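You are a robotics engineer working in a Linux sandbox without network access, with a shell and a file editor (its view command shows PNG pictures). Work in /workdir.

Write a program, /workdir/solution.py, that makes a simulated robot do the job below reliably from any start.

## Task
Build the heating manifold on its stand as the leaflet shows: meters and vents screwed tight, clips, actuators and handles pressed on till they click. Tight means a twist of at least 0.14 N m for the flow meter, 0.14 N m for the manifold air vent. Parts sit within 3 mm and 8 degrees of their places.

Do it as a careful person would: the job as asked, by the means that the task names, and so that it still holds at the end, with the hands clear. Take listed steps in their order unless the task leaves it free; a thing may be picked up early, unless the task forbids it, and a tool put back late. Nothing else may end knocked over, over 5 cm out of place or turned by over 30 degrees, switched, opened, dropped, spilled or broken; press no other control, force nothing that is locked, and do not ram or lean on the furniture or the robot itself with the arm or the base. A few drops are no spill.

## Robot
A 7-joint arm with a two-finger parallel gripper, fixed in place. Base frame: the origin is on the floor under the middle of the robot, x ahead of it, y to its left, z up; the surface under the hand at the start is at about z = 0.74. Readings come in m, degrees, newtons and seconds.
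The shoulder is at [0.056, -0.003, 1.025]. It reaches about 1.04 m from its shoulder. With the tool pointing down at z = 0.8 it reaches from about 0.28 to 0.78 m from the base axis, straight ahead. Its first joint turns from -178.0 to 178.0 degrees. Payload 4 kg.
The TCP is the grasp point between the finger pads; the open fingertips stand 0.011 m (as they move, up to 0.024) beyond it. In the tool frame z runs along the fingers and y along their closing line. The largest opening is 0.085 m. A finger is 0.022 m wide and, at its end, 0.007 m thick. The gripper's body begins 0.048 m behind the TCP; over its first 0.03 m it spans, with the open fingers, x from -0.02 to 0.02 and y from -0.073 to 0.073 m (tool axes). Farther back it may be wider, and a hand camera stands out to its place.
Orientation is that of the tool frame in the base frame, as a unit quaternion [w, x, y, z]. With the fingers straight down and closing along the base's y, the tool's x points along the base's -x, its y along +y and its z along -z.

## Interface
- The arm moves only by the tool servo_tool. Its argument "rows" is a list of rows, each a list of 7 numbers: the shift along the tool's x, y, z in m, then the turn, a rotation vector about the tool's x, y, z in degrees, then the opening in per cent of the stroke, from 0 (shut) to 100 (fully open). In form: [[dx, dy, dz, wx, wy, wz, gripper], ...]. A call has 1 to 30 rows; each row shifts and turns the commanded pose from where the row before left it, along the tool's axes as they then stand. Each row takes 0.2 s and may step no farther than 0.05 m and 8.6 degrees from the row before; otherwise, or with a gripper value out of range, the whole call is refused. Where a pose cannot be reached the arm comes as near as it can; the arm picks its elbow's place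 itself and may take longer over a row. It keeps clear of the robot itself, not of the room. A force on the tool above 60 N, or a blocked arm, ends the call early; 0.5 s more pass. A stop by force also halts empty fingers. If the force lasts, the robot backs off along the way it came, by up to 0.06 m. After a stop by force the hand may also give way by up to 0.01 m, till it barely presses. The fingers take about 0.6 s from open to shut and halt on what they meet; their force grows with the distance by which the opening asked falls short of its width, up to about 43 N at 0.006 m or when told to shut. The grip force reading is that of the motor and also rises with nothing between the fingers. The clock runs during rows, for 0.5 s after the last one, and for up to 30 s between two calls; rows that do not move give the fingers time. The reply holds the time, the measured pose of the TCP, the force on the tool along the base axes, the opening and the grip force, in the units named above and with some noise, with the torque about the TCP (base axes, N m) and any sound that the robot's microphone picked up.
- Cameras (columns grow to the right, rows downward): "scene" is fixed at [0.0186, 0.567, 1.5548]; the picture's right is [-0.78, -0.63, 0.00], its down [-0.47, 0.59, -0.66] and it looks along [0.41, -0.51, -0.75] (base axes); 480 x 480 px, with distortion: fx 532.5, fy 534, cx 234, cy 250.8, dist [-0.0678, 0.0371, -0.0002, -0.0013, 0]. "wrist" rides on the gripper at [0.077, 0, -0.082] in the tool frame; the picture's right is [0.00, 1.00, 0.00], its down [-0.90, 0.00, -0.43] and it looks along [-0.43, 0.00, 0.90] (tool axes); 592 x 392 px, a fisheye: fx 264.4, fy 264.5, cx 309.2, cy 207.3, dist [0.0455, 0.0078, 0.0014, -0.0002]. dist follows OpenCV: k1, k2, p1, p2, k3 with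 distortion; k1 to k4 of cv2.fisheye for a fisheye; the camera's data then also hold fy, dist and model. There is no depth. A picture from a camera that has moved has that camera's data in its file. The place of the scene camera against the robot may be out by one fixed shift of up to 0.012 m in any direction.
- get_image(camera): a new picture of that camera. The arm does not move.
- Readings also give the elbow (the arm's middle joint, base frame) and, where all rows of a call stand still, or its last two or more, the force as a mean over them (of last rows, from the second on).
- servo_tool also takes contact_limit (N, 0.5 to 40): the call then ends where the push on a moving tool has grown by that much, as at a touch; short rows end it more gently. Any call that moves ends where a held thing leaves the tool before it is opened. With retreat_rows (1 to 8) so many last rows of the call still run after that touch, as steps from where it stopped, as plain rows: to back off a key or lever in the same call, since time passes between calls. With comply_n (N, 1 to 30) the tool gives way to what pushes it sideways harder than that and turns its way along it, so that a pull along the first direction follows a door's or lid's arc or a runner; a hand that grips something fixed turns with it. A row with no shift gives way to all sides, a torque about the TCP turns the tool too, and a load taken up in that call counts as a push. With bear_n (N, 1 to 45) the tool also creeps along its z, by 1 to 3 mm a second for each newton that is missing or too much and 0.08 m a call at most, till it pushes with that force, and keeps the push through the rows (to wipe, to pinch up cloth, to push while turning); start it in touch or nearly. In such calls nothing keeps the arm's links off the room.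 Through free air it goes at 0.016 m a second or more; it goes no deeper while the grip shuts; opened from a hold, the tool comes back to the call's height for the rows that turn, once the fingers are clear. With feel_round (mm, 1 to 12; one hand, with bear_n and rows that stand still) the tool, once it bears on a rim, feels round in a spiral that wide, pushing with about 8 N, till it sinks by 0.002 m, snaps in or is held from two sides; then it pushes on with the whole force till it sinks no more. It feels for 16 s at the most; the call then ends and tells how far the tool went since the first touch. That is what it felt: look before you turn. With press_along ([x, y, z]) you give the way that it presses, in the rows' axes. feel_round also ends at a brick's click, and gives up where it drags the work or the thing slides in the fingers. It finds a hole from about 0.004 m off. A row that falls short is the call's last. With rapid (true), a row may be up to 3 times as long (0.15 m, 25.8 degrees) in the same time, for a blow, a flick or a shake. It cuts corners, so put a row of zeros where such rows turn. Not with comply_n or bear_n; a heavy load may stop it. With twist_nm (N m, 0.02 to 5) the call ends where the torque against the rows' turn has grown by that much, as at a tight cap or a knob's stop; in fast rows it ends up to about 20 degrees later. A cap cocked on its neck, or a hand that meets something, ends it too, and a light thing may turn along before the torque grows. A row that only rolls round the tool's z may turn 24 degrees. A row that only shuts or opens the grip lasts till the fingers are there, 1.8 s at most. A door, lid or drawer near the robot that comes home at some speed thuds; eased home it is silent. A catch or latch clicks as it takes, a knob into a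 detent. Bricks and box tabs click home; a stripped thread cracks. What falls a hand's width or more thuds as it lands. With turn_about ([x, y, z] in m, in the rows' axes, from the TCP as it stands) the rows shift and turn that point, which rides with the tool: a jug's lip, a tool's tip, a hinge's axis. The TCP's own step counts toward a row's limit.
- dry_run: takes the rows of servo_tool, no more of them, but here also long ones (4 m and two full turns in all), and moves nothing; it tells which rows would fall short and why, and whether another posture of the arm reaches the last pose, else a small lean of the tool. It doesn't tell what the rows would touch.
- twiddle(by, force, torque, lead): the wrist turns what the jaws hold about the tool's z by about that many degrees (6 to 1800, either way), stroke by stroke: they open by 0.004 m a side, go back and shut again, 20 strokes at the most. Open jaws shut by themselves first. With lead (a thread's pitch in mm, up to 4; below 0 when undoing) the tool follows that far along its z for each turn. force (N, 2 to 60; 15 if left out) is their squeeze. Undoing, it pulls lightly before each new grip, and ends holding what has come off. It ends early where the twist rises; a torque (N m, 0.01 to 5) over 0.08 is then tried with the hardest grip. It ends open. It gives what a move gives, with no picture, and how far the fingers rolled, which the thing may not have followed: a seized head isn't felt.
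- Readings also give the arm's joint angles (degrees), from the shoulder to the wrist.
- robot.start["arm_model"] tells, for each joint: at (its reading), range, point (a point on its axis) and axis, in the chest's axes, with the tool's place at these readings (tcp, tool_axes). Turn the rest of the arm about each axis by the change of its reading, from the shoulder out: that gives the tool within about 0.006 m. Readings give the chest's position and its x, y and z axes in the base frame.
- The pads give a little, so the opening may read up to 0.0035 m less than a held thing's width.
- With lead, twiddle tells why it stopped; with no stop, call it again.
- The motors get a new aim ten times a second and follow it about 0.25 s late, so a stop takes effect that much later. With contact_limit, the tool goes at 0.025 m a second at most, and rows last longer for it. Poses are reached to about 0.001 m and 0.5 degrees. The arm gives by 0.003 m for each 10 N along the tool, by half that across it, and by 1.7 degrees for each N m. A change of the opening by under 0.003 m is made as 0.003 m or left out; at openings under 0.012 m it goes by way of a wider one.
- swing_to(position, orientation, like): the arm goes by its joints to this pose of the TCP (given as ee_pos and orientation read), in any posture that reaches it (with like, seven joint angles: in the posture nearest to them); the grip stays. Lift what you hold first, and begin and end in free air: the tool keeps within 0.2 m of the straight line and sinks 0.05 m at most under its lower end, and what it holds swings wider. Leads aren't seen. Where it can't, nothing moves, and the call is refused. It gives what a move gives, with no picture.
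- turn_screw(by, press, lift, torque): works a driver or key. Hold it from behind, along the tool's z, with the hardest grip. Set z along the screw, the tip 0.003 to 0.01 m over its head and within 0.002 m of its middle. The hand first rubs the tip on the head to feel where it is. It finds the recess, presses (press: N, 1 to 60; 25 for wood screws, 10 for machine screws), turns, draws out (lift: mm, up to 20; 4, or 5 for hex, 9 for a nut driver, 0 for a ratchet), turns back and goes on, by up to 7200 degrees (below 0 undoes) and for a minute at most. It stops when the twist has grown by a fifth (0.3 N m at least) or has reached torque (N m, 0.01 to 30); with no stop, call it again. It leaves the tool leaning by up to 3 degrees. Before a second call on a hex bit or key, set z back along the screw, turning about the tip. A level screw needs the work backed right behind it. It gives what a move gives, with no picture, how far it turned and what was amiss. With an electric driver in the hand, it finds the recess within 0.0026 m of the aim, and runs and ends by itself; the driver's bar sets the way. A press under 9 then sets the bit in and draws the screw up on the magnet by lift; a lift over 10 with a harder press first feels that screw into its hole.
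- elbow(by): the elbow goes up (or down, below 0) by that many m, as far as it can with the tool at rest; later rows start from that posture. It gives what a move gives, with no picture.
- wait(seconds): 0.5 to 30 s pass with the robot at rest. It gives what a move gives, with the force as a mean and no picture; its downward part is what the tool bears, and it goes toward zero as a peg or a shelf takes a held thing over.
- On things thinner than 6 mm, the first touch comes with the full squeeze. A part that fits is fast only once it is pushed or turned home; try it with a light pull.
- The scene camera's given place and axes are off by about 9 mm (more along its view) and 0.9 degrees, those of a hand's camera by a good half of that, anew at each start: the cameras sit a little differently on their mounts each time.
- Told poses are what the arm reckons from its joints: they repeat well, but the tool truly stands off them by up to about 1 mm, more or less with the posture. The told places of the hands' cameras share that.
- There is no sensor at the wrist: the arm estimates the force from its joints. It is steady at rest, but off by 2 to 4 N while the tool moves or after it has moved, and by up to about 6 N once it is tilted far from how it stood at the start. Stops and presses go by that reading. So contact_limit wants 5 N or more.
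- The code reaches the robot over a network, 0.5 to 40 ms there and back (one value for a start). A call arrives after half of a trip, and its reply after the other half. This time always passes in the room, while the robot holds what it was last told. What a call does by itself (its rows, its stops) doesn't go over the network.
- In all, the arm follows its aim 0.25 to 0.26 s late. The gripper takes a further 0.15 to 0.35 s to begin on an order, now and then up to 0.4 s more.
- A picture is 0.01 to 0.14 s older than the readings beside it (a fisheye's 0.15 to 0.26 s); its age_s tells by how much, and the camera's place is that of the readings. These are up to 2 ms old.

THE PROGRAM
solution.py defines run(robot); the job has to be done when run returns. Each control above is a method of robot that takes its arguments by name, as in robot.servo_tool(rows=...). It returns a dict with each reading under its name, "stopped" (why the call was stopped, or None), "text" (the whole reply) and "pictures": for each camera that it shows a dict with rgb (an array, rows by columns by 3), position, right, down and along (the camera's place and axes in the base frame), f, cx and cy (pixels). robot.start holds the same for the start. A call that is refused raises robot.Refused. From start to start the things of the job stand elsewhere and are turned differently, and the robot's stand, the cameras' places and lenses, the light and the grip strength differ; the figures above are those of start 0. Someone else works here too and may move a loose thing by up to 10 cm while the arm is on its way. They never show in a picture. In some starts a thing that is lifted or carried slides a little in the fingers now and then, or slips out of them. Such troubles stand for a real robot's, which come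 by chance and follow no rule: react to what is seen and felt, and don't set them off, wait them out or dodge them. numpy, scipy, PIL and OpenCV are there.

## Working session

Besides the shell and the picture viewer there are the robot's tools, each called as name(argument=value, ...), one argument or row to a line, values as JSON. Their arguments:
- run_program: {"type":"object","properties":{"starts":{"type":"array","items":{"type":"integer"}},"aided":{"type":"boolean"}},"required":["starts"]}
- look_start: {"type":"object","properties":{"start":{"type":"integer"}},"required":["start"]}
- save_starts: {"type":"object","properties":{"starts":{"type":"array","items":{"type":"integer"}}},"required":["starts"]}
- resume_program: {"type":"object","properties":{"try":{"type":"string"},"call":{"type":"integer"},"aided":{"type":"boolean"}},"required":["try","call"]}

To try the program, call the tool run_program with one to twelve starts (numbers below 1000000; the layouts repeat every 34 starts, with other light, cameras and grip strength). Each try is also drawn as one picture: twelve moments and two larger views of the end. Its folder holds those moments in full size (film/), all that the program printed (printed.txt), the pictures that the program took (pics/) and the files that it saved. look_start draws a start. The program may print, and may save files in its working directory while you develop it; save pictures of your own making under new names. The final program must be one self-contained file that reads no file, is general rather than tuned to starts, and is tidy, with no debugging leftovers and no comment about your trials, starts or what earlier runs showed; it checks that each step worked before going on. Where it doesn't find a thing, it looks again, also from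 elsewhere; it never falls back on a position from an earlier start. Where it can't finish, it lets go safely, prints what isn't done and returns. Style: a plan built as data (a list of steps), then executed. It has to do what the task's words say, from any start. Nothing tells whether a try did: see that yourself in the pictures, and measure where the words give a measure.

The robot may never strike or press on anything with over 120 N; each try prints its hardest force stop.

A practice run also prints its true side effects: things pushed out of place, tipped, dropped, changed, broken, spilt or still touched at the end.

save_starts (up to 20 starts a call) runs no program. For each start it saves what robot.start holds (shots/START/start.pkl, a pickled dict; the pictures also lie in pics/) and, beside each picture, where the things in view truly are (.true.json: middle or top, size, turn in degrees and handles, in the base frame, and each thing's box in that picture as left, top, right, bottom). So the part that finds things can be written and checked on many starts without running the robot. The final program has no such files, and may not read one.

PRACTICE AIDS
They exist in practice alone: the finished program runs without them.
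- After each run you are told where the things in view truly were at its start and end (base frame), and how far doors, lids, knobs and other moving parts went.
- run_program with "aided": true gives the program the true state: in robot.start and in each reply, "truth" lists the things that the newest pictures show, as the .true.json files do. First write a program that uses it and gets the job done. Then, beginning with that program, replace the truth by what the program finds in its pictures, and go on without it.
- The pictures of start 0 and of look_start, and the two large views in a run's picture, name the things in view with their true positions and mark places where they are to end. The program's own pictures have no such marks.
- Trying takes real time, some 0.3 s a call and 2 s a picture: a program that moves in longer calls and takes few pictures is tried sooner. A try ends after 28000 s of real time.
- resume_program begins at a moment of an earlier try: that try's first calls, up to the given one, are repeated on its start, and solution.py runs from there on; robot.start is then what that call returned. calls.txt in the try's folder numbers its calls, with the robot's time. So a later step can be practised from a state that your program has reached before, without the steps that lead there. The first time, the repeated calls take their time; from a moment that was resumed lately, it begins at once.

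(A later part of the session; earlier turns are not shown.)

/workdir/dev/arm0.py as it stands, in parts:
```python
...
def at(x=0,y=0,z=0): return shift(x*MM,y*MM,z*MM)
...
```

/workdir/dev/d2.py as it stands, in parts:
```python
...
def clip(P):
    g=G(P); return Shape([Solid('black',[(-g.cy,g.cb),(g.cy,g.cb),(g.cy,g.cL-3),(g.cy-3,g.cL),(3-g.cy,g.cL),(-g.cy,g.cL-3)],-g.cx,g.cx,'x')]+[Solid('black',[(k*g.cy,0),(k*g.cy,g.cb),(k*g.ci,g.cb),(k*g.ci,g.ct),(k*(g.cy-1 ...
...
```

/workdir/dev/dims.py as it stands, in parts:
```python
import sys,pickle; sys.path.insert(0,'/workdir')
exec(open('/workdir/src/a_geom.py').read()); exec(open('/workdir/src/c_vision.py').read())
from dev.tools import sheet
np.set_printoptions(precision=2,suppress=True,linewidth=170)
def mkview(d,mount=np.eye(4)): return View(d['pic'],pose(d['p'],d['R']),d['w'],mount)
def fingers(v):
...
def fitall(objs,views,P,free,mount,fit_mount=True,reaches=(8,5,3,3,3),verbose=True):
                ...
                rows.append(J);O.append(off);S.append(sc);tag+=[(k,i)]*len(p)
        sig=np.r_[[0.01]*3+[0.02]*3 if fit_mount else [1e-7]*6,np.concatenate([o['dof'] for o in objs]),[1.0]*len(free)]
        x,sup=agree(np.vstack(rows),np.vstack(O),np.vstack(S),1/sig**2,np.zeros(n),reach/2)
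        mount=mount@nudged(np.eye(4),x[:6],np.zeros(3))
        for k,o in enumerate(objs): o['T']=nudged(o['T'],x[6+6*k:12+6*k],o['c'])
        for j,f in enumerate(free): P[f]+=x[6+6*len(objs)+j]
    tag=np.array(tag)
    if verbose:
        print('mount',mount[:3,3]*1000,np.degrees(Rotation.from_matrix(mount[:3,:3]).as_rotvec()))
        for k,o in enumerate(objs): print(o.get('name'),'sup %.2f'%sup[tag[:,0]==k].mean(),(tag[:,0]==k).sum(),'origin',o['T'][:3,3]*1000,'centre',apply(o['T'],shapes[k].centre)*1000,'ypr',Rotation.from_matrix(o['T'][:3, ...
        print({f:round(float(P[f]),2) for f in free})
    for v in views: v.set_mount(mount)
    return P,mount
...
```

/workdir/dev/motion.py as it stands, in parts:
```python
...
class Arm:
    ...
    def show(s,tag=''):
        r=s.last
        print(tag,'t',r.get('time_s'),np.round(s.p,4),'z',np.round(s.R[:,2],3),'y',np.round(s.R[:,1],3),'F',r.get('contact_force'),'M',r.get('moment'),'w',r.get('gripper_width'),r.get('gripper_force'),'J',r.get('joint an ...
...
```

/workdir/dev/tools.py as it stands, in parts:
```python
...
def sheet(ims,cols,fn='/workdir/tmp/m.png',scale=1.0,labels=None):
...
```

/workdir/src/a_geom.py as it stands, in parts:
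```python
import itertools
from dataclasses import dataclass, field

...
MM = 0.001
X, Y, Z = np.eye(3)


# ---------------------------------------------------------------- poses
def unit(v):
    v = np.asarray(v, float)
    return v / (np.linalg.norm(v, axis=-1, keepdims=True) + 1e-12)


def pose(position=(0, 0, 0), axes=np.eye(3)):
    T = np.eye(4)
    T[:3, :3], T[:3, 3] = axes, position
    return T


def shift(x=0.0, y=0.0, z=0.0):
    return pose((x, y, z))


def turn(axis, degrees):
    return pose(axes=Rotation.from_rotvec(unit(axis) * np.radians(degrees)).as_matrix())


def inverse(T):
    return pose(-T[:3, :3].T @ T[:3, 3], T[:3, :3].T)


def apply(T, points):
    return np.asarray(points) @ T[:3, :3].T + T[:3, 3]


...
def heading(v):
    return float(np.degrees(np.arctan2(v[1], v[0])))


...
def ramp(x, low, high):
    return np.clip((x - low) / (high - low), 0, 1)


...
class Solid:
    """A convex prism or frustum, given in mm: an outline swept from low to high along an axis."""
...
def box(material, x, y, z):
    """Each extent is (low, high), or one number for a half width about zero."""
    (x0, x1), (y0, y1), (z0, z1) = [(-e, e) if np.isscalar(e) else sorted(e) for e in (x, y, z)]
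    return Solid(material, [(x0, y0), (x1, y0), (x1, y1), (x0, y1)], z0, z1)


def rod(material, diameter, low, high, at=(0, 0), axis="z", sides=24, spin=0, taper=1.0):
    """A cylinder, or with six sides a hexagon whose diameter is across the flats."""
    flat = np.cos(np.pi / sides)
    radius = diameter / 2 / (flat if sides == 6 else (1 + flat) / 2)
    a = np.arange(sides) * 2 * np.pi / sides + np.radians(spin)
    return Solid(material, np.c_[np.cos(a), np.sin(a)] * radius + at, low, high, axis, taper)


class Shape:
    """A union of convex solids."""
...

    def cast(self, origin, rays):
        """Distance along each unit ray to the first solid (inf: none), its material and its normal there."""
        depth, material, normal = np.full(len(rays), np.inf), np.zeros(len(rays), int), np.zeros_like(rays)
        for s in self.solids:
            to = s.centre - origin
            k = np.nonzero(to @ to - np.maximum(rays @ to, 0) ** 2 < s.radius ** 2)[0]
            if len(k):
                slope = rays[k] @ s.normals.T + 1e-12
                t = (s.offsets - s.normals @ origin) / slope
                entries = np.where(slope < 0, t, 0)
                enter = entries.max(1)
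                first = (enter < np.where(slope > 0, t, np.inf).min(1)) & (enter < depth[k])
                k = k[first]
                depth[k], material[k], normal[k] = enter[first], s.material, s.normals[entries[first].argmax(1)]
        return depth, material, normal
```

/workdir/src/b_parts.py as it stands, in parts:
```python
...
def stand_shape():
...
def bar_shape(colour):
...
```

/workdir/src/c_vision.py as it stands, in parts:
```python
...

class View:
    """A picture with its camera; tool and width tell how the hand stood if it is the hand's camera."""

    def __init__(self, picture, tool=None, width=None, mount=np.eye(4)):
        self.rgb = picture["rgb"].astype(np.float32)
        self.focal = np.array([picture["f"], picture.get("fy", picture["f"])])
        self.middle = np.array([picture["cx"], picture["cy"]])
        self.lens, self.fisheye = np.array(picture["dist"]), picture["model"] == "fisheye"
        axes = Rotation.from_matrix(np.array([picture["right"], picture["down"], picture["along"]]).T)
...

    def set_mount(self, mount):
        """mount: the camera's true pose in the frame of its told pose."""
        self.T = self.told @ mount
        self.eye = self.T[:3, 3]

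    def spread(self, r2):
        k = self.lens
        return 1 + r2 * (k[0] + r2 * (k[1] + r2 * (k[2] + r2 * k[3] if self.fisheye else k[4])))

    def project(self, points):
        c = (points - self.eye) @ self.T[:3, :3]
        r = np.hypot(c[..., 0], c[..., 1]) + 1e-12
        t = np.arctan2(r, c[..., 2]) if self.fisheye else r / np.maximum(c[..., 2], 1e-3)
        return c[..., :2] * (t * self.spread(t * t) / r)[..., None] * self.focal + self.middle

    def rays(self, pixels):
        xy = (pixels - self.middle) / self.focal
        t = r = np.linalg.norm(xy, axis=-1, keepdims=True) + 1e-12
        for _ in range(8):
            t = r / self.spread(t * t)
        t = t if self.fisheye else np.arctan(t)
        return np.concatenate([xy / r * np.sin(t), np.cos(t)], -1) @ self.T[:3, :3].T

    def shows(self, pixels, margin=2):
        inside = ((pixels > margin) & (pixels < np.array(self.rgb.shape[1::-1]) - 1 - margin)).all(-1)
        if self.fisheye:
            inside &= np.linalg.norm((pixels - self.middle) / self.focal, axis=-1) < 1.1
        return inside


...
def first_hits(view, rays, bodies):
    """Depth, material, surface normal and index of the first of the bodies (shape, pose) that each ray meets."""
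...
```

View /workdir/tmp/m.png

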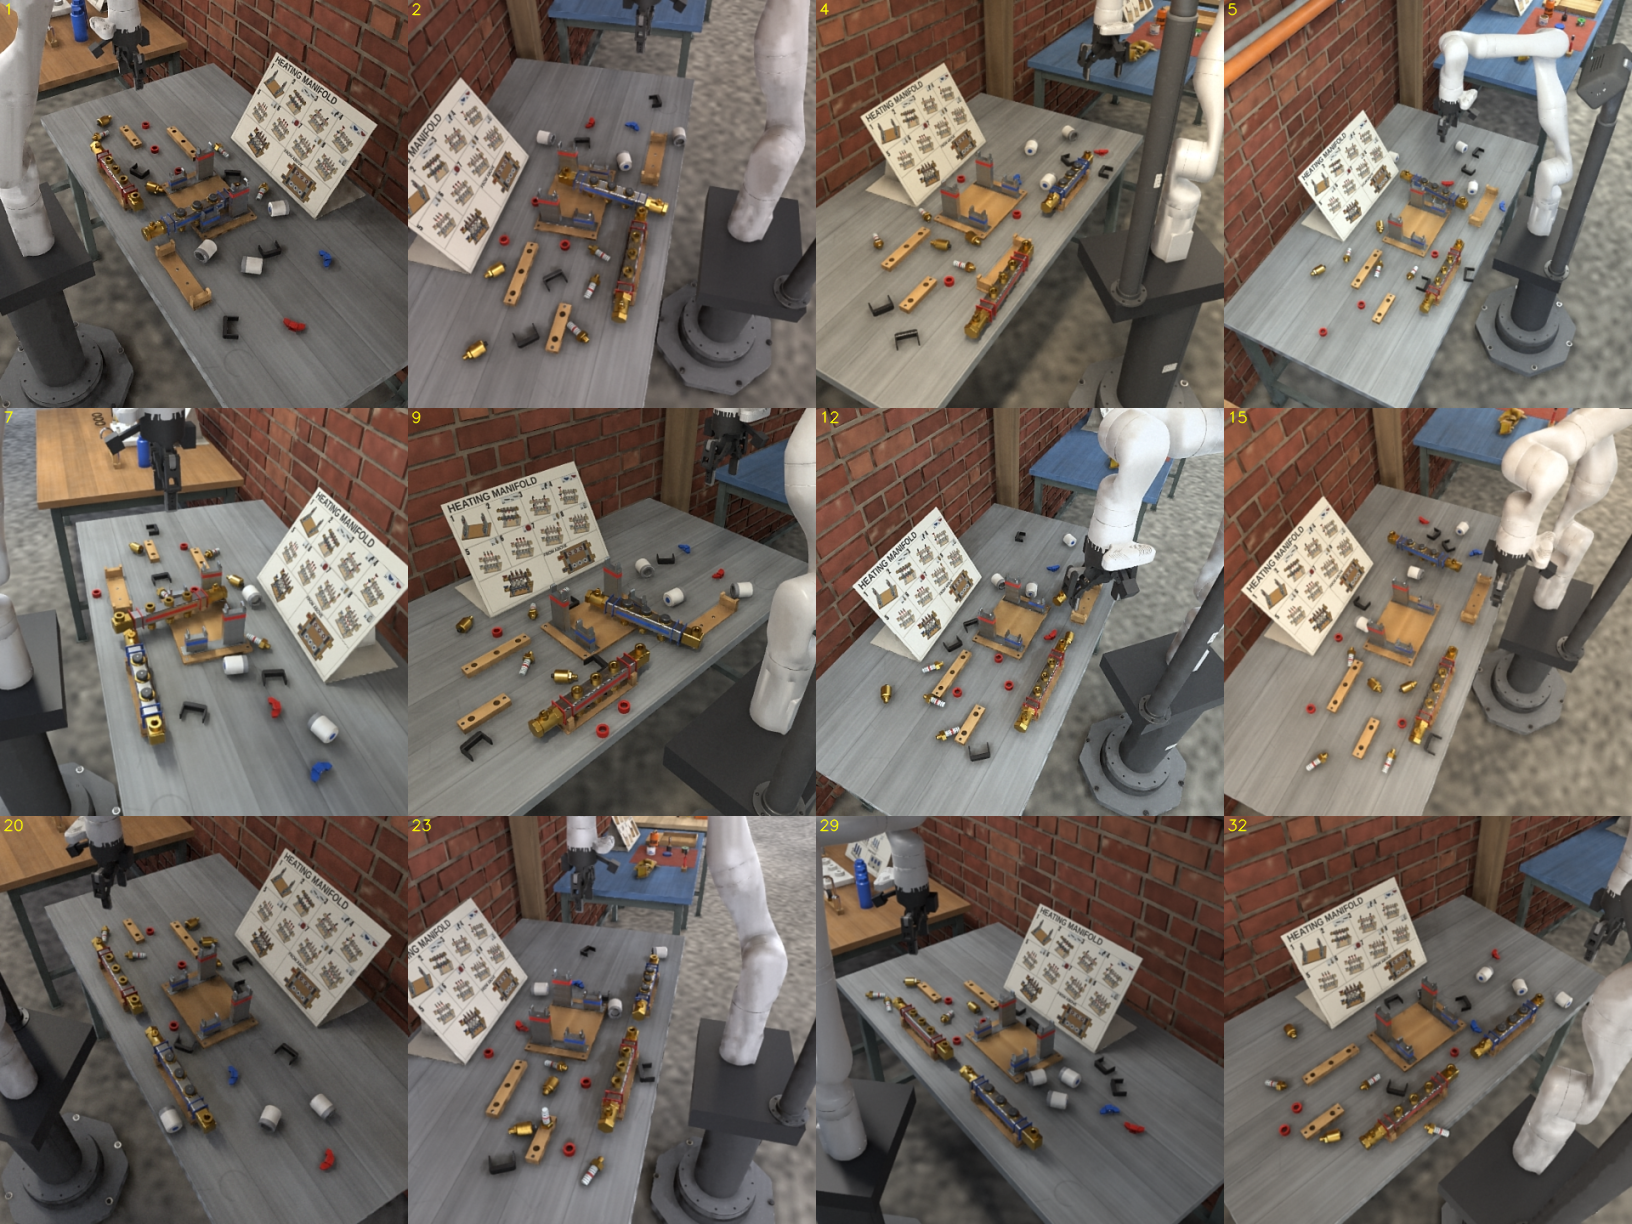

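```bash
cd /workdir && cat > src/d_arm.py <<'EOF'


# ---------------------------------------------------------------- the arm's postures

SHOULDER, UPPER_ARM, FOREARM, WRIST_TO_TCP = np.array([0.06, 0, 1.0248]), 0.4208, 0.3144, 0.3095
JOINT_LOW, JOINT_HIGH = np.array([[-175, -126, -175, 6, -175, -117, -175], [175, 126, 175, 145, 175, 117, 175]])
FLANGE = np.diag([-1.0, -1, 1])
DOWN = turn(Y, 180)


def spun(axis, radians):
    K, a = np.cross(np.eye(3), axis), np.asarray(radians)[..., None, None]
    return np.eye(3) + np.sin(a) * K + (1 - np.cos(a)) * (K @ K)


def tool_and_forearm(joints):
    """Tool poses, and points along the forearm, for an array of joint angles."""
    q = np.radians(joints).T
    upper = spun(Z, q[0]) @ spun(Y, q[1])
    fore = upper @ spun(Z, -q[2]) @ spun(Y, q[3])
    hand = fore @ spun(Z, -q[4]) @ spun(Y, q[5]) @ spun(Z, -q[6]) @ FLANGE
    forearm = (SHOULDER + UPPER_ARM * upper[:, :, 2])[:, None] + np.linspace(0, FOREARM, 8)[:, None] * fore[:, None, :, 2]
    T = np.tile(np.eye(4), (len(joints), 1, 1))
    T[:, :3, :3], T[:, :3, 3] = hand, forearm[:, -1] + WRIST_TO_TCP * hand[:, :, 2]
    return T, forearm


def postures(tools):
    """Joint angles that reach each tool pose, one set per place of the elbow, and how awkward each is (inf: no)."""
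    swivel, shoulder, wrist = np.array(list(itertools.product(range(-45, 46, 15), (1, -1), (1, -1)))).T
    to = (tools[:, :3, 3] - WRIST_TO_TCP * tools[:, :3, 2] - SHOULDER)[:, None]
    d, u = np.linalg.norm(to, axis=-1), unit(to)
    up = unit(Z - u * u[..., 2:])
    lift = np.arccos(((UPPER_ARM ** 2 + d * d - FOREARM ** 2) / (2 * UPPER_ARM * d)).clip(-1, 1))[..., None]
    s = np.radians(swivel)[:, None]
    e = u * np.cos(lift) + np.sin(lift) * (up * np.cos(s) + np.cross(u, up) * np.sin(s))
    q1, q2 = np.arctan2(shoulder * e[..., 1], shoulder * e[..., 0]), shoulder * np.arccos(e[..., 2].clip(-1, 1))
    upper = spun(Z, q1) @ spun(Y, q2)
    f = np.einsum("nkji,nkj->nki", upper, to - e * UPPER_ARM)
    q3 = -np.arctan2(f[..., 1], f[..., 0])
    q4 = np.arccos(((d * d - UPPER_ARM ** 2 - FOREARM ** 2) / (2 * UPPER_ARM * FOREARM)).clip(-1, 1)) + 0 * q3
    M = (upper @ spun(Z, -q3) @ spun(Y, q4)).swapaxes(-1, -2) @ (tools[:, None, :3, :3] @ FLANGE)
    q5, q6 = -np.arctan2(wrist * M[..., 1, 2], wrist * M[..., 0, 2]), wrist * np.arccos(M[..., 2, 2].clip(-1, 1))
    q = np.degrees(np.stack([q1, q2, q3, q4, q5, q6, -np.arctan2(wrist * M[..., 2, 1], -wrist * M[..., 2, 0])], -1))
    room = np.minimum(q - JOINT_LOW, JOINT_HIGH - q).min(-1)
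    cost = np.abs(swivel) / 45 + np.abs(q[..., 2]) / 120 + (np.abs(q[..., 4]) / 130) ** 2 + 2 * ramp(-room, -22, -4) ** 2
    return q, np.where((room > 4) & (e[..., 0] > -0.15), cost, np.inf)


def plumb_postures(tools, rise):
    """The best posture at each tool pose that also serves for a straight move up by rise, and its awkwardness."""
    (q, low), (above, high) = postures(tools), postures(shift(z=rise) @ tools)
    cost = np.where(np.abs(above - q).max(-1) < 60, np.maximum(low, high), np.inf)
    best = np.arange(len(tools)), cost.argmin(1)
    return q[best], cost[best]


def nearest_posture(tool, joints):
    q, cost = (a[0] for a in postures(tool[None]))
    cost = cost + np.abs(q - joints).sum(1) / 40
    return q[cost.argmin()] if np.isfinite(cost.min()) else None


# ---------------------------------------------------------------- the hand and what is in its way

STROKE = 0.085
CAMERA = pose((0.077, 0, -0.082), np.array([[0, 1, 0], [-0.903, 0, -0.43], [-0.43, 0, 0.903]]).T)


def fingertip(width):
    """How far the fingertips stand beyond the TCP."""
    return float(np.interp(width, [0, 0.021, 0.042, 0.06, 0.085], [0.024, 0.0235, 0.0215, 0.018, 0.011]))


@functools.lru_cache(None)
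def finger_shapes(width_mm):
    """The fingers and the links behind them."""
    h, tip, wide = width_mm / 2, fingertip(width_mm * MM) / MM, 61 + 12 * width_mm / 85
    finger = [(h, tip), (h + 7, tip), (h + 13.5, tip - 12), (h + 13.5, tip - 42), (h, tip - 42)]
    link = [(h + 2, tip - 39), (h + 16, tip - 39), (h + 32, tip - 48), (wide, -62), (wide, -85), (4, -85), (4, -55)]
    link = cv2.convexHull(np.float32(link))[:, 0]
    return [Shape([Solid("vague", np.array(side) * (k, 1), -half, half, "x") for k in (1, -1)])
            for side, half in ((finger, 11), (link, 19.5))]


HAND_BODY = Shape([box("vague", 21, 42, (-100, -48)), rod("vague", 80, -140, -85, sides=12),
                   rod("vague", 96, -350, -140, sides=12), box("vague", (-55, -30), 19, (-122, -82)),
                   box("vague", (30, 100), 16, (-116, -80)), box("vague", (35, 82), 48, (-167, -138))])


@functools.lru_cache(None)
def hand_points(narrow_mm, wide_mm):
    """Points on the fingers and on the rest of the hand, as it opens from one width to the other."""
    (fingers, links), (open_fingers, open_links) = finger_shapes(narrow_mm), finger_shapes(wide_mm)
    return (np.vstack([fingers.skin(4), open_fingers.skin(4)]),
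            np.vstack([links.skin(14), open_links.skin(14), HAND_BODY.skin(14)]))


class Terrain:
    """The height of the highest thing over each spot of the bench."""
    CELL, CORNER, SIZE = 0.002, np.array([-0.2, -1.1]), (750, 1100)

    def __init__(self, bodies):
        self.heights, self.swollen = np.full(self.SIZE, BENCH, np.float32), {}
        for shape, T in bodies:
            for solid in shape.solids:
                cells = self.cells(apply(T, solid.corners))
                (i0, j0), (i1, j1) = np.min(cells, 1), np.max(cells, 1) + 1
                xy = np.stack(np.mgrid[i0:i1, j0:j1], -1) * self.CELL + self.CORNER
                n = solid.normals @ T[:3, :3].T
                z = (solid.offsets + n @ T[:3, 3] + 0.5 * MM - xy @ n[:, :2].T) / np.where(abs(n[:, 2]) < 1e-6, 1e-6, n[:, 2])
                upper = n[:, 2] > -1e-6
                top = z[..., upper].min(-1)
                patch = self.heights[i0:i1, j0:j1]
                np.maximum(patch, np.where(top >= z[..., ~upper].max(-1), top, 0), out=patch)

    def cells(self, points):
        return tuple(((points[..., k] - self.CORNER[k]) / self.CELL + 0.5).astype(int).clip(0, self.SIZE[k] - 1) for k in (0, 1))

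    def under(self, points, margin_mm=0):
        """The greatest height within a margin of each point."""
        if margin_mm not in self.swollen:
            n = int(margin_mm * MM / self.CELL) * 2 + 1
            self.swollen[margin_mm] = cv2.dilate(self.heights, cv2.getStructuringElement(cv2.MORPH_ELLIPSE, (n, n)))
        return self.swollen[margin_mm][self.cells(points)]

    def gap(self, tools, points, margin_mm):
        """For each tool pose, how far points that ride with it stay above all things within a margin."""
        placed = points.astype(np.float32) @ np.float32(tools[:, :3, :3]).swapaxes(1, 2) + np.float32(tools[:, None, :3, 3])
        return (placed[..., 2] - self.under(placed, margin_mm)).min(1)

    def arm_clear(self, joints):
        forearm = tool_and_forearm(joints)[1]
        return (forearm[..., 2] - self.under(forearm, 60)).min(1) > 0.06

    def strain(self, tools, narrow, wide, rise=0.06):
        """How tight and awkward it is to lower the hand to each pose (inf: it can't be done), and its joint angles."""
        fingers, body = hand_points(round(narrow / MM), round(wide / MM))
        cost, joints = np.full(len(tools), np.inf), np.zeros((len(tools), 7))
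        k = np.nonzero(self.gap(tools, fingers, 2) > 1.2 * MM)[0]
        k = k[self.gap(tools[k], body, 8) > 5 * MM]
        if len(k):
            joints[k], cost[k] = plumb_postures(tools[k], rise)
            k = k[np.isfinite(cost[k])]
        if len(k):
            cost[k] += np.where(self.arm_clear(joints[k]), 0, np.inf) + 0.5 * (self.gap(tools[k], body, 14) < 14 * MM)
            cost[k] += 1.5 * (self.gap(tools[k], fingers, 4) < MM) + 0.5 * (self.gap(tools[k], fingers, 8) < MM)
        return cost, joints


# ---------------------------------------------------------------- moving

class Setback(Exception):
    """Something did not go as planned; the step is tried anew from what the cameras then show."""


class Arm:
    def __init__(self, robot):
        self.robot, self.heard, self.load = robot, "", np.zeros((0, 3))
        self.read(robot.start)
        self.aim, self.opening = self.tool, self.width

    def read(self, reply):
        w, x, y, z = reply["orientation"]
        self.tool = pose(reply["ee_pos"], Rotation.from_quat([x, y, z, w]).as_matrix())
        self.joints, self.force = np.array(reply["joint angles"]), np.array(reply["contact_force"])
        self.width, self.squeeze = reply["gripper_width"], reply["gripper_force"]
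        self.heard += "".join(line for line in reply["text"].split("\n") if line.startswith("heard"))
        return reply

    def rows(self, steps, **options):
        grip = float(np.clip(self.opening / STROKE * 100, 0, 100))
        return self.read(self.robot.servo_tool(rows=[[*map(float, step), grip] for step in steps], **options))

    def hold(self, count=2, **options):
        return self.rows([np.zeros(6)] * count, **options)

    def jaws(self, opening):
        self.opening = opening
        self.hold(2)

    def move(self, goal, step=0.03, **options):
        """Straight to a pose. Returns why it was stopped, or None."""
        way = goal[:3, 3] - self.aim[:3, 3]
        spin = Rotation.from_matrix(self.aim[:3, :3].T @ goal[:3, :3]).as_rotvec()
        n = int(np.clip(max(np.linalg.norm(way) / step, np.degrees(np.linalg.norm(spin)) / 6) + 1, 1, 29))
        axes = self.aim[:3, :3] @ Rotation.from_rotvec(np.outer(np.arange(n), spin / n)).as_matrix()
        steps = [np.r_[way / n @ R, np.degrees(spin / n)] for R in axes]
        stopped = self.rows(steps + [np.zeros(6)], **options)["stopped"]
        astray = np.linalg.norm(self.tool[:3, 3] - goal[:3, 3]) > 3 * MM
        self.aim = self.tool if stopped or astray else goal
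        return stopped

    def rise(self, height, step=0.015):
        goal = shift(z=height) @ self.tool
        self.move(shift(z=height) @ self.aim, step)
        if goal[2, 3] - self.tool[2, 3] > 4 * MM:
            self.move(goal, step)

    def settle(self, goal):
        """To a nearby pose in free air, as exactly as the joints' steps allow."""
        self.move(goal, 0.01)
        for _ in range(5):
            miss = goal[:3, 3] - self.tool[:3, 3]
            if np.linalg.norm(miss[:2]) < 0.35 * MM and abs(miss[2]) < MM:
                return
            if np.linalg.norm(miss) > 4 * MM:
                raise Setback("the hand does not get to its place")
            self.move(pose(0.7 * miss) @ self.aim)

    def lower(self, depth, force=7):
        """Straight down till it touches, by depth at the most. Returns whether it touched."""
        return bool(self.move(shift(z=-depth) @ self.aim, 0.003, contact_limit=force))

    def swing(self, goal, joints):
        x, y, z, w = Rotation.from_matrix(goal[:3, :3]).as_quat()
        reply = self.read(self.robot.swing_to(position=goal[:3, 3].tolist(), orientation=[w, x, y, z], like=joints.tolist()))
        self.aim = self.tool if reply["stopped"] else goal
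        if reply["stopped"]:
            raise Setback(reply["stopped"])

    def swing_clear(self, terrain, start, end):
        joints = np.linspace(start, end, int(np.abs(end - start).max() / 2.5) + 3)
        tools = tool_and_forearm(joints)[0]
        p = tools[:, :3, 3]
        chord = unit(p[-1] - p[0])
        if p[:, 2].min() < min(p[0, 2], p[-1, 2]) - 0.04 or np.linalg.norm(np.cross(p - p[0], chord), axis=1).max() > 0.17:
            return False
        width = round(self.width / MM)
        fingers, body = hand_points(width, width)
        points = np.vstack([fingers[::12], body[::3], self.load])
        return terrain.arm_clear(joints).all() and terrain.gap(tools, points, 24).min() > 0.018

    def travel(self, terrain, goal, joints):
        """Up as far as needed, across by the joints, and straight down to the goal."""
        def ladder(tool, q):
            for height in np.arange(8) * 0.04:
                near = nearest_posture(shift(z=height) @ tool, q)
                if height and (near is None or np.abs(near - q).max() > 50):
                    return
                q = near if height else q
                yield height, q

        def route(ends):
            pairs = sorted(itertools.product(ladder(self.tool, self.joints), ends), key=lambda p: p[0][0] + p[1][0])
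            return next((p for p in pairs if self.swing_clear(terrain, p[0][1], p[1][1])), None)

        joints = nearest_posture(goal, joints)
        if joints is None:
            raise Setback("out of reach")
        for _ in range(8):
            target, way = goal, route(ladder(goal, joints))
            for share in (0.5, 0.25, 0):
                if way is None:
                    here, there = (heading(T[:3, 3] - SHOULDER) for T in (self.tool, goal))
                    q = np.array([[here + share * (there - here), 12, 0, 85, 0, 83, self.joints[6] + share * (joints[6] - self.joints[6])]])
                    target, way = tool_and_forearm(q)[0][0], route([(0, q[0])])
            if way is None:
                break
            (up, _), (down, q) = way
            if up:
                self.rise(up, 0.025)
                continue
            self.swing(shift(z=down) @ target, q)
            if down and self.move(goal):
                break
            if target is goal:
                return
        raise Setback("no free way for the arm")
EOF
python3 - <<'EOF'
import re
p='/workdir/src/a_geom.py'; s=open(p).read()
s=s.replace("import itertools\n","import functools\nimport itertools\n")
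s=s.replace("X, Y, Z = np.eye(3)\n","X, Y, Z = np.eye(3)\nBENCH = 0.74\n")
s=s.replace('''def turn(axis, degrees):''','''def at(x=0.0, y=0.0, z=0.0):
    """A shift given in mm."""
    return shift(x * MM, y * MM, z * MM)


def turn(axis, degrees):''')
s=s.replace('''    def cast(self, origin, rays):''','''    def outside(self, points):
        """How far each point is outside the shape, at least."""
        return np.min([(points @ s.normals.T - s.offsets).max(-1) for s in self.solids], 0)

    @functools.lru_cache(None)
    def skin(self, spacing_mm):
        """Points all over the surface, the sharp edges among them."""
        spacing, found = spacing_mm * MM, []
        for s in self.solids:
            found += [np.linspace(a, b, int(np.linalg.norm(b - a) / spacing) + 2) for a, b in s.edges]
        for s in self.solids:
            sides = [np.linspace(a, b, int((b - a) / spacing) + 2) for a, b in zip(s.corners.min(0), s.corners.max(0))]
            grid = np.stack(np.meshgrid(*sides), -1).reshape(-1, 3)
            height = grid @ s.normals.T - s.offsets
            near = (height.max(1) < 1e-6) & (height.max(1) > -spacing * 0.7)
            found.append(grid[near] - s.normals[height[near].argmax(1)] * height[near].max(1, keepdims=True))
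        points = np.vstack(found)
        points = points[self.outside(points) > -0.5 * MM]
        return points[np.unique(np.floor(points / spacing * 1.4 + 0.01), axis=0, return_index=True)[1]]

    def cast(self, origin, rays):''')
open(p,'w').write(s)
EOF
cat > dev/lib.py <<'EOF'
import sys,pickle,glob,time,json; sys.path.insert(0,'/workdir')
for f in sorted(glob.glob('/workdir/src/*.py')): exec(compile(open(f).read(),f,'exec'))
from dev.tools import sheet
np.set_printoptions(precision=2,suppress=True,linewidth=170)
EOF
python3 - <<'EOF'
from dev.lib import *
f,b=hand_points(20,35); print(len(f),len(b))
q=np.array([[-50.7,32.7,-79.2,90.3,32.2,83.9,149.7]]); T,fa=tool_and_forearm(q); print(T[0]*1000,fa[0,0]*1000)
t=time.time(); Q,c=postures(np.tile(T,(1000,1,1))); print(time.time()-t, Q[0][np.isfinite(c[0])][:4], np.abs(tool_and_forearm(Q[0])[0]-T).max())
t=time.time(); te=Terrain([(stand_shape(),pose((.5,0,.74))),(bar_shape('red'),pose((.5,0.045,.86)))]); print(time.time()-t)
for m in (2,4,8,14,24,60): t=time.time(); te.under(np.zeros((1,3)),m); print(m,time.time()-t)
D=pickle.load(open('runs/014_start3/D.pkl','rb'))+pickle.load(open('runs/012_start3/D.pkl','rb'))
MOUNT3=pose(np.array([3.03,0.1,6.01])*MM,Rotation.from_rotvec([-0.06,-0.08,0.25],degrees=True).as_matrix())
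ims=[]
for i in (0,7,10,12):
    d=D[i]; v=View(d['pic'],pose(d['p'],d['R']),d['w'],MOUNT3)
    px=np.stack(np.meshgrid(np.arange(592),np.arange(392)),-1).reshape(-1,2).astype(float)
    w=first_hits(v,v.rays(px),[(s,v.tool) for s in finger_shapes(round(d['w']*1000))])[3].reshape(392,592)
    im=(255*(v.rgb/255)**0.6).astype(np.uint8); e=cv2.morphologyEx((w+1).astype(np.uint8),cv2.MORPH_GRADIENT,np.ones((2,2)))>0; im[e]=(0,255,0); ims.append(im[180:])
sheet(ims,2,scale=1.3)
EOF
```

```text
1040 1097
[[-1000.      -0.62     0.08   473.83]
 [   -0.62  1000.       1.11   -17.65]
 [   -0.08     1.11 -1000.    1036.2 ]
 [    0.       0.       0.    1000.  ]] [ 203.99 -175.92 1378.91]
0.0202486515045166 [[  46.23   34.38   81.89   90.3   -34.18   85.22 -142.73]
 [  46.23   34.38   81.89   90.3   145.82  -85.22   37.27]
 [-133.77  -34.38  -98.11   90.3   -34.18   85.22 -142.73]
 [-133.77  -34.38  -98.11   90.3   145.82  -85.22   37.27]] 7.012168623532489e-13
0.010451078414916992
2 0.0025665760040283203
4 0.0016062259674072266
8 0.0030868053436279297
14 0.007735729217529297
24 0.020307302474975586
60 0.12138485908508301
```

View /workdir/tmp/m.png

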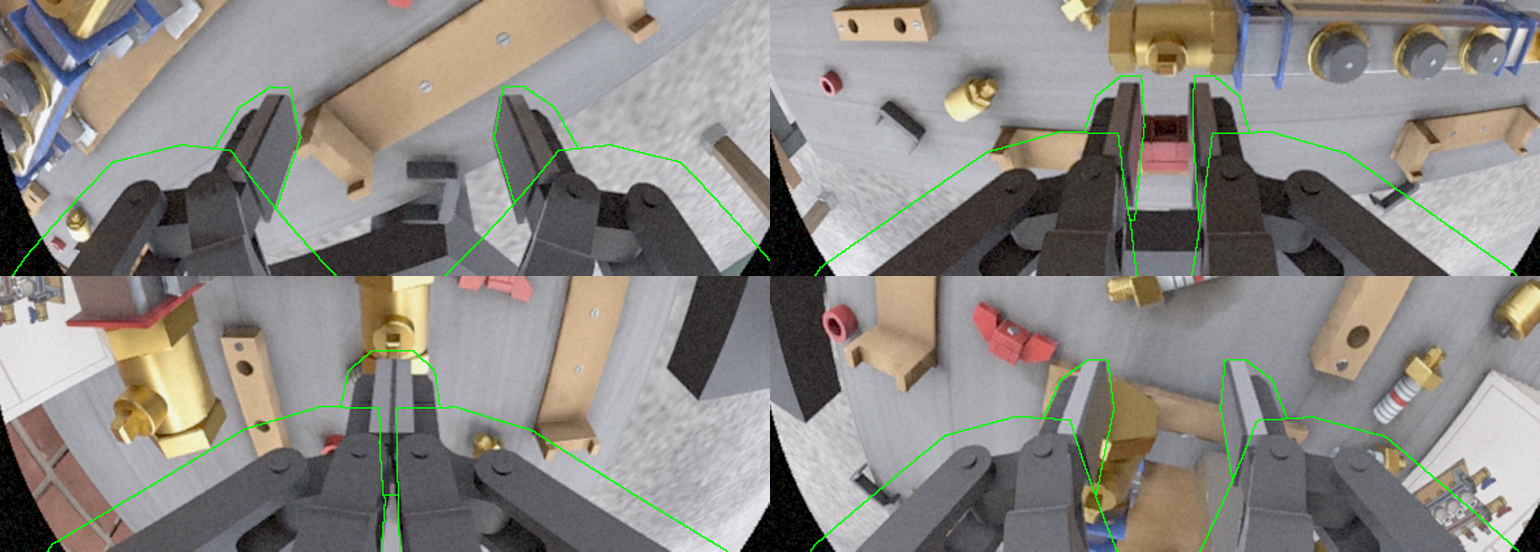

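```bash
cd /workdir && python3 - <<'EOF'
from dev.lib import *
D=pickle.load(open('runs/014_start3/D.pkl','rb'))+pickle.load(open('runs/012_start3/D.pkl','rb'))
MOUNT3=pose(np.array([3.03,0.1,6.01])*MM,Rotation.from_rotvec([-0.06,-0.08,0.25],degrees=True).as_matrix())
ims=[]
for i in (0,2,12,10):
    d=D[i]; v=View(d['pic'],pose(d['p'],d['R']),d['w'],MOUNT3); z=5
    print(d['w'],(inverse(v.tool)@v.told)[:3,3]*1000,(inverse(v.tool)@v.T)[:3,3]*1000)
    im=cv2.resize((255*(v.rgb/255)**0.6).astype(np.uint8),None,fx=z,fy=z,interpolation=cv2.INTER_CUBIC)
    h=d['w']/2; t=fingertip(d['w'])
    for k in (1,-1):
        P=np.array([[.011,k*(h+.007),t],[.011,k*h,t],[-.011,k*h,t],[-.011,k*h,t-.0375],[.011,k*h,t-.0375],[.011,k*h,t]])
        cv2.polylines(im,[np.round((v.project(apply(v.tool,P))+.5)*z-.5).astype(np.int32)],False,(0,255,0),1)
    ims.append(im[230*z:360*z,200*z:390*z])
sheet(ims,2,scale=0.85)
EOF
```

```text
0.0704 [ 75.49  -0.75 -81.4 ] [ 72.82   2.29 -76.02]
0.0499 [ 75.78   1.15 -81.61] [ 73.11   4.19 -76.22]
0.0405 [ 78.06  -0.32 -81.06] [ 75.38   2.71 -75.67]
0.0 [ 75.77   0.71 -81.31] [ 73.1    3.75 -75.93]
```

View /workdir/tmp/m.png

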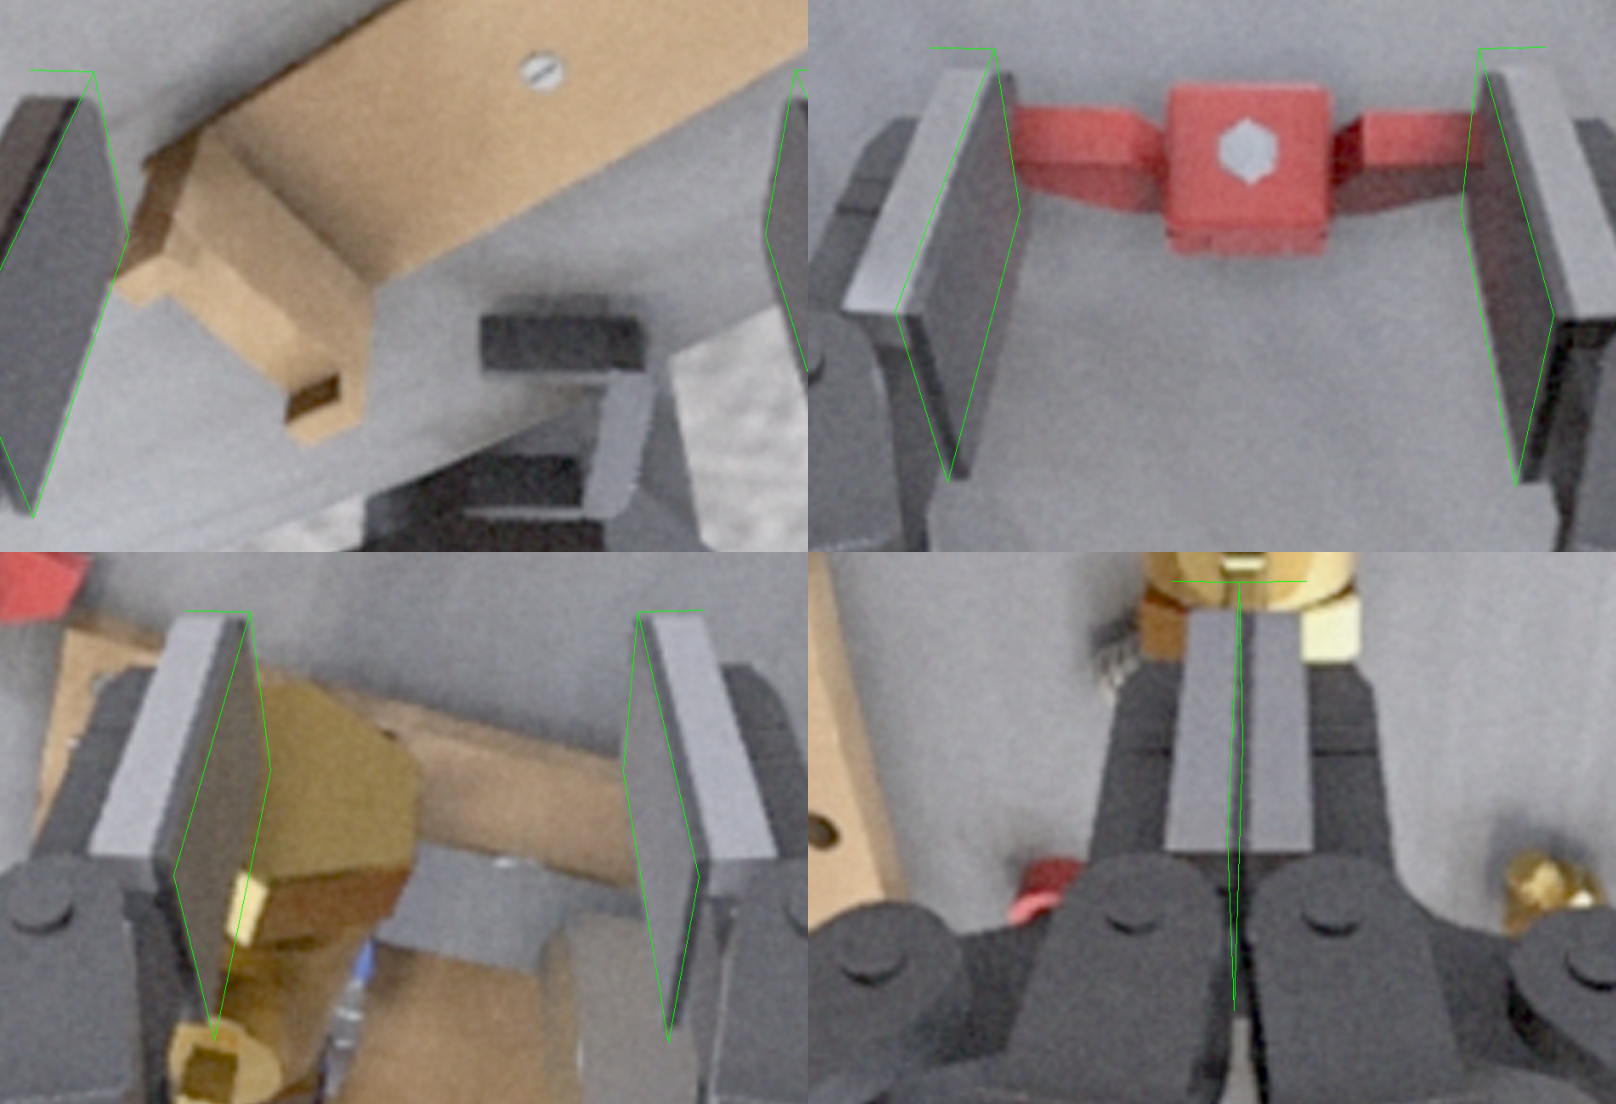

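```bash
cd /workdir && python3 - <<'EOF'
from dev.lib import *
D=pickle.load(open('runs/014_start3/D.pkl','rb'))+pickle.load(open('runs/012_start3/D.pkl','rb'))
for d in D:
    if d['pic']['model']!='fisheye': continue
    v=View(d['pic'],pose(d['p'],d['R']),d['w']); M=inverse(v.tool)@v.told
    print(d['tag'][:6].ljust(6),d['p']*1000,M[:3,3]*1000,Rotation.from_matrix(CAMERA[:3,:3].T@M[:3,:3]).as_rotvec(degrees=True), 'base diff',(v.told[:3,3]-apply(v.tool,CAMERA[:3,3]))*1000)
print({k:v for k,v in D[0]['pic'].items() if k!='rgb'}); print(repr(D[0]['pic']['position'].tolist()),D[0]['pic']['right'].tolist())
EOF
cat runs/014_start3/pics/*_wrist.json | head -40 | tr -d ' \n' | cut -c1-600
```

```text
handle [ 371.2 -226.   829.8] [ 75.49  -0.75 -81.4 ] [ 0.03  0.11 -0.  ] base diff [-0.79  1.49 -0.6 ]
handle [ 380.1 -282.2  830.1] [ 77.64  -1.52 -81.34] [ 0.04  0.02 -0.05] base diff [-0.85  1.41 -0.67]
above  [ 428.6 -278.3  795.3] [ 75.78   1.15 -81.61] [ 0.06  0.01 -0.01] base diff [-0.61  1.16 -1.12]
set    [ 429.5 -278.2  792.8] [ 76.58   1.44 -81.46] [-0.05 -0.03 -0.07] base diff [-1.22  0.71 -0.74]
releas [ 429.8 -277.9  842.6] [ 76.12   1.08 -81.43] [-0.06 -0.03 -0.07] base diff [-0.72  0.81 -1.04]
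standi [ 388.6 -264.8  830.1] [ 75.48  -0.24 -81.3 ] [-0.07 -0.02 -0.04] base diff [-1.03  1.14 -0.7 ]
standi [ 394.8 -321.3  829.7] [ 77.31  -1.02 -81.4 ] [-0.05  0.01  0.03] base diff [-0.61  0.88 -0.6 ]
above  [478.7  83.8 883.9] [ 76.15  -0.98 -81.26] [-0.06 -0.01 -0.14] base diff [-0.86  0.97 -0.75]
set    [478.8  83.8 853.6] [ 75.84  -0.78 -81.25] [-0.06 -0.02 -0.12] base diff [-1.16  0.77 -0.75]
releas [478.1  83.4 903.2] [ 76.15  -0.98 -81.26] [-0.06 -0.   -0.13] base diff [-0.86  0.97 -0.75]
presse [479.1  83.6 878. ] [ 75.77   0.71 -81.31] [-0.01  0.06 -0.04] base diff [-0.72  1.23 -0.68]
meter  [449.7 137.5 830.4] [ 76.51  -1.32 -81.16] [-0.    0.03 -0.05] base diff [-0.9   1.08 -0.85]
meter  [493.3 126.9 829.6] [ 78.06  -0.32 -81.06] [-0.05 -0.07 -0.05] base diff [-0.66  0.92 -0.92]
clip   [521.5 376.5 830.4] [ 76.86  -1.76 -81.19] [ 0.01  0.05 -0.04] base diff [-1.23  1.28 -0.8 ]
clip   [578.1 370.9 830. ] [ 78.08  -0.14 -81.31] [-0.03 -0.02 -0.06] base diff [-0.78  0.76 -0.69]
above  [ 478.4 -119.3  865.2] [ 76.05   0.46 -82.4 ] [ 0.02  0.11 -0.06] base diff [-0.46  0.88 -0.55]
set    [ 479.9 -120.   832.7] [ 75.99   0.95 -82.23] [-0.   -0.06 -0.03] base diff [-0.95  0.77 -0.7 ]
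releas [ 478.6 -118.6  882.9] [ 76.29   0.69 -82.03] [-0.05  0.03 -0.04] base diff [-0.69  0.43 -0.57]
presse [ 479.  -136.3  875.5] [ 76.24  -0.79 -81.25] [-0.03 -0.   -0.09] base diff [-0.76  0.78 -0.75]
clip   [ 437.  -391.1  830.4] [ 75.39  -0.09 -81.2 ] [ 0.01  0.06 -0.1 ] base diff [-1.05  1.22 -0.8 ]
clip   [ 435.9 -448.2  830.1] [ 77.13  -1.39 -81.1 ] [ 0.    0.06 -0.07] base diff [-0.87  1.09 -0.9 ]
{'position': array([ 0.43, -0.27,  0.91]), 'right': array([-0.58, -0.81, -0.  ]), 'down': array([-0.73,  0.53,  0.43]), 'along': array([-0.35,  0.25, -0.9 ]), 'f': 264.4, 'cx': 309.2, 'cy': 207.3, 'fy': 264.5, 'dist': array([ 0.05,  0.01,  0.  , -0.  ]), 'model': 'fisheye', 'age_s': 0.194}
[0.4327, -0.2696, 0.9113] [-0.5835, -0.8121, -0.0008]
{"position":[0.5894,-0.1469,1.0365],"right":[0.0004,-1.0,0.0009],"down":[-0.9024,0.0001,0.4308],"along":[-0.4308,-0.001,-0.9024],"f":264.4,"cx":309.2,"cy":207.3,"fy":264.5,"dist":[0.0455,0.0078,0.0014,-0.0002],"model":"fisheye","age_s":0.189}{"position":[0.4327,-0.2696,0.9113],"right":[-0.5835,-0.8121,-0.0008],"down":[-0.7341,0.5271,0.4283],"along":[-0.3473,0.2505,-0.9037],"f":264.4,"cx":309.2,"cy":207.3,"fy":264.5,"dist":[0.0455,0.0078,0.0014,-0.0002],"model":"fisheye","age_s":0.194}{"position":[0.4244,-0.2185,0.9115],"right":[0.8085,-0.5885,0.0026],"down":[-0.5327,-0.7298,0.4285],"along":[-0
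```

```bash
cd /workdir
python3 - <<'EOF'
p='/workdir/src/c_vision.py'; s=open(p).read()
a=s.index('class View:'); b=s.index('    def set_mount')
s=s[:a]+'''CAMERA = pose((0.077, 0, -0.082), np.c_[Y, unit((-0.9024, 0, -0.4308)), unit((-0.4308, 0, 0.9024))])


class View:
    """A picture of the hand's camera, taken with the TCP at a given place and the fingers at a given width."""

    def __init__(self, picture, tcp, width, mount):
        self.rgb = picture["rgb"].astype(np.float32)
        self.focal = np.array([picture["f"], picture["fy"]])
        self.middle, self.lens = np.array([picture["cx"], picture["cy"]]), np.array(picture["dist"])
        axes = Rotation.from_matrix(np.array([picture["right"], picture["down"], picture["along"]]).T).as_matrix()
        self.tool, self.width = pose(tcp, axes @ CAMERA[:3, :3].T), width
        self.set_mount(mount)

'''+s[b:]
s=s.replace('''        """mount: the camera's true pose in the frame of its told pose."""
        self.T = self.told @ mount''','''        """mount: the camera's true pose in the tool frame."""
        self.T = self.tool @ mount''')
s=s.replace("(k[2] + r2 * k[3] if self.fisheye else k[4])","(k[2] + r2 * k[3])")
s=s.replace("t = np.arctan2(r, c[..., 2]) if self.fisheye else r / np.maximum(c[..., 2], 1e-3)","t = np.arctan2(r, c[..., 2])")
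s=s.replace("        t = t if self.fisheye else np.arctan(t)\n","")
s=s.replace('''        if self.fisheye:
            inside &= np.linalg.norm((pixels - self.middle) / self.focal, axis=-1) < 1.1
        return inside''','''        return inside & (np.linalg.norm((pixels - self.middle) / self.focal, axis=-1) < 1.1)''')
open(p,'w').write(s)
p='/workdir/src/d_arm.py'; s=open(p).read()
import re
s=re.sub(r"CAMERA = .*\n","",s); open(p,'w').write(s)
p='/workdir/dev/dims.py'; s=open(p).read()
s=s.replace("exec(open('/workdir/src/a_geom.py').read()); exec(open('/workdir/src/c_vision.py').read())","from dev.lib import *")
s=s.replace("def mkview(d,mount=np.eye(4)): return View(d['pic'],pose(d['p'],d['R']),d['w'],mount)","def mkview(d,mount=CAMERA): return View(d['pic'],d['p'],d['w'],mount)")
s=s.replace("print('mount',mount[:3,3]*1000,np.degrees(Rotation.from_matrix(mount[:3,:3]).as_rotvec()))","print('mount',mount[:3,3]*1000,np.degrees(Rotation.from_matrix(CAMERA[:3,:3].T@mount[:3,:3]).as_rotvec()))")
open(p,'w').write(s)
EOF
python3 - <<'EOF'
from dev.dims import *
import warnings; warnings.simplefilter('ignore')
D=pickle.load(open('runs/009_start3/D.pkl','rb')); print([(i,d['tag']) for i,d in enumerate(D)])
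D6=pickle.load(open('runs/006_start3/D.pkl','rb')); print([(i,d['tag'],d['w']) for i,d in enumerate(D6)])
EOF
sed -n 1,12p dev/d1.py | cut -c1-400; tail -12 dev/d1.py | cut -c1-400
```

```text
[(0, 'roll'), (1, 'roll'), (2, 'roll'), (3, 'roll'), (4, 'tilt'), (5, 'tilt'), (6, 'tilt'), (7, 'tilt'), (8, 'tilt'), (9, 'tilt'), (10, 'shift'), (11, 'shift'), (12, 'shift'), (13, 'shift'), (14, 'stand'), (15, 'stand'), (16, 'stand'), (17, 'stand'), (18, 'standside'), (19, 'standside'), (20, 'standside'), (21, 'standside'), (22, 'meter'), (23, 'meter'), (24, 'meter'), (25, 'meter'), (26, 'meter'), (27, 'meter'), (28, 'vent'), (29, 'vent'), (30, 'vent'), (31, 'vent'), (32, 'clip'), (33, 'clip'), (34, 'clip'), (35, 'clip'), (36, 'ring'), (37, 'ring'), (38, 'holder'), (39, 'holder'), (40, 'holder'), (41, 'holder'), (42, 'act'), (43, 'act'), (44, 'act'), (45, 'act'), (46, 'blue'), (47, 'blue'), (48, 'blue'), (49, 'blue'), (50, 'red'), (51, 'red'), (52, 'red'), (53, 'red'), (54, 'clip'), (55, 'clip')]
[(0, 'cal', 0.0851), (1, 'cal', 0.0851), (2, 'cal', 0.0851), (3, 'cal', 0.0851), (4, 'cal', 0.0851), (5, 'cal', 0.0851), (6, 'cal', 0.0851), (7, 'grip', 0.0851), (8, 'grip', 0.0513), (9, 'grip', 0.0253), (10, 'grip', 0.0), (11, 'stand', 0.0851), (12, 'stand', 0.0851), (13, 'stand', 0.0851), (14, 'stand', 0.0851), (15, 'stand', 0.0851), (16, 'stand', 0.0851), (17, 'stand', 0.0851), (18, 'stand', 0.0851), (19, 'bar', 0.0851), (20, 'bar', 0.0851), (21, 'bar', 0.0851), (22, 'bar', 0.0851), (23, 'bar', 0.0851), (24, 'bar', 0.0851), (25, 'bar', 0.0851), (26, 'bar', 0.0851), (27, 'bar', 0.0851), (28, 'bar', 0.0851), (29, 'bar', 0.0851), (30, 'bar', 0.0851)]
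from dev.dims import *
D=pickle.load(open('runs/009_start3/D.pkl','rb')); D2=pickle.load(open('runs/006_start3/D.pkl','rb'))
V=[mkview(d) for d in D+D2]; x=np.load('tmp/x3.npy')
A=inverse(V[0].tool)@V[0].told; mount=pose(A[:3,:3].T@x[:3],Rotation.from_rotvec(A[:3,:3].T@x[3:]).as_matrix())
# stand frame: x to the right seen from the front (valve end is -x), y to the back, z up from the bench
P=dict(bx=124,by=85,bh=10,sx=88,sw=15,sy0=-80,sy1=80,sh=3,yf=-48,yb=45,pw=26,px=9,hf=45,hb=101,b0=19,b1=9,
 tube=15,c0=77.5,c1=98,ct=1.0,cw=20,cz0=-15,cz1=18,pitch=50,pd=24,ph=28,hd=13.5,vx=126,e0=100,e1=144,ew=15,stx=-132,std=18,sth=24,stw=4,stv=3,stt=34,v0=-160,v1=-149,v2=-111,vd=30,vh=32,
 ad=30,ah=20,gd=23,gh=32,sz0=-5,sz1=5,sl=70,vph=28)
def stand(P):
    g=type('G',(),P); s=[box('wood',g.bx,g.by,(0,g.bh))]
    for k in (1,-1):
        xs=lambda w:(k*g.sx-w,k*g.sx+w)
flat=[.01,.01,1e-7,1e-7,1e-7,.03]; up=[.01,.01,.01,1e-7,1e-7,.03]
objs=[dict(name='stand',make=stand,T=pose((0.523,-0.048,0.74))@turn(Z,-90),dof=flat,views=list(range(22))),
 dict(name='flow',make=lambda P:bar(P,'red'),T=pose((0.335,0.1345,0.785))@turn(Z,-90),dof=up,views=[14,18]+[56+i for i in (19,20,21,28,29,30)]),
 dict(name='ret',make=lambda P:bar(P,'blue'),T=pose((0.335,-0.2455,0.785))@turn(Z,-90),dof=up,views=[15,20]+[56+i for i in (22,23,24,25,26,27)])]
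objs+=[dict(name='cr',make=cradle,T=pose((0.335,y,0.74))@turn(Z,-90),dof=[1e-7]*6,views=[]) for y in (.1345,-.2455)]
if __name__=='__main__':
    import warnings; warnings.simplefilter('ignore')
    P,mount=fitall(objs,V,P,[],mount,False,(10,6))
    P,mount=fitall(objs,V,P,[k for k in P if k not in ('b1','cz0','tube')],mount,True,(8,6,4,3,3,3))
    pickle.dump((P,mount),open('tmp/d1.pkl','wb'))
    B=[(o['make'](P),o['T']) for o in objs]
    sheet([overlay(V[i],B,k,3,600,[fingers(V[i])]) for k,i in ((0,0),(0,16),(0,19),(1,56+19),(1,56+29),(2,56+24))],3)
```

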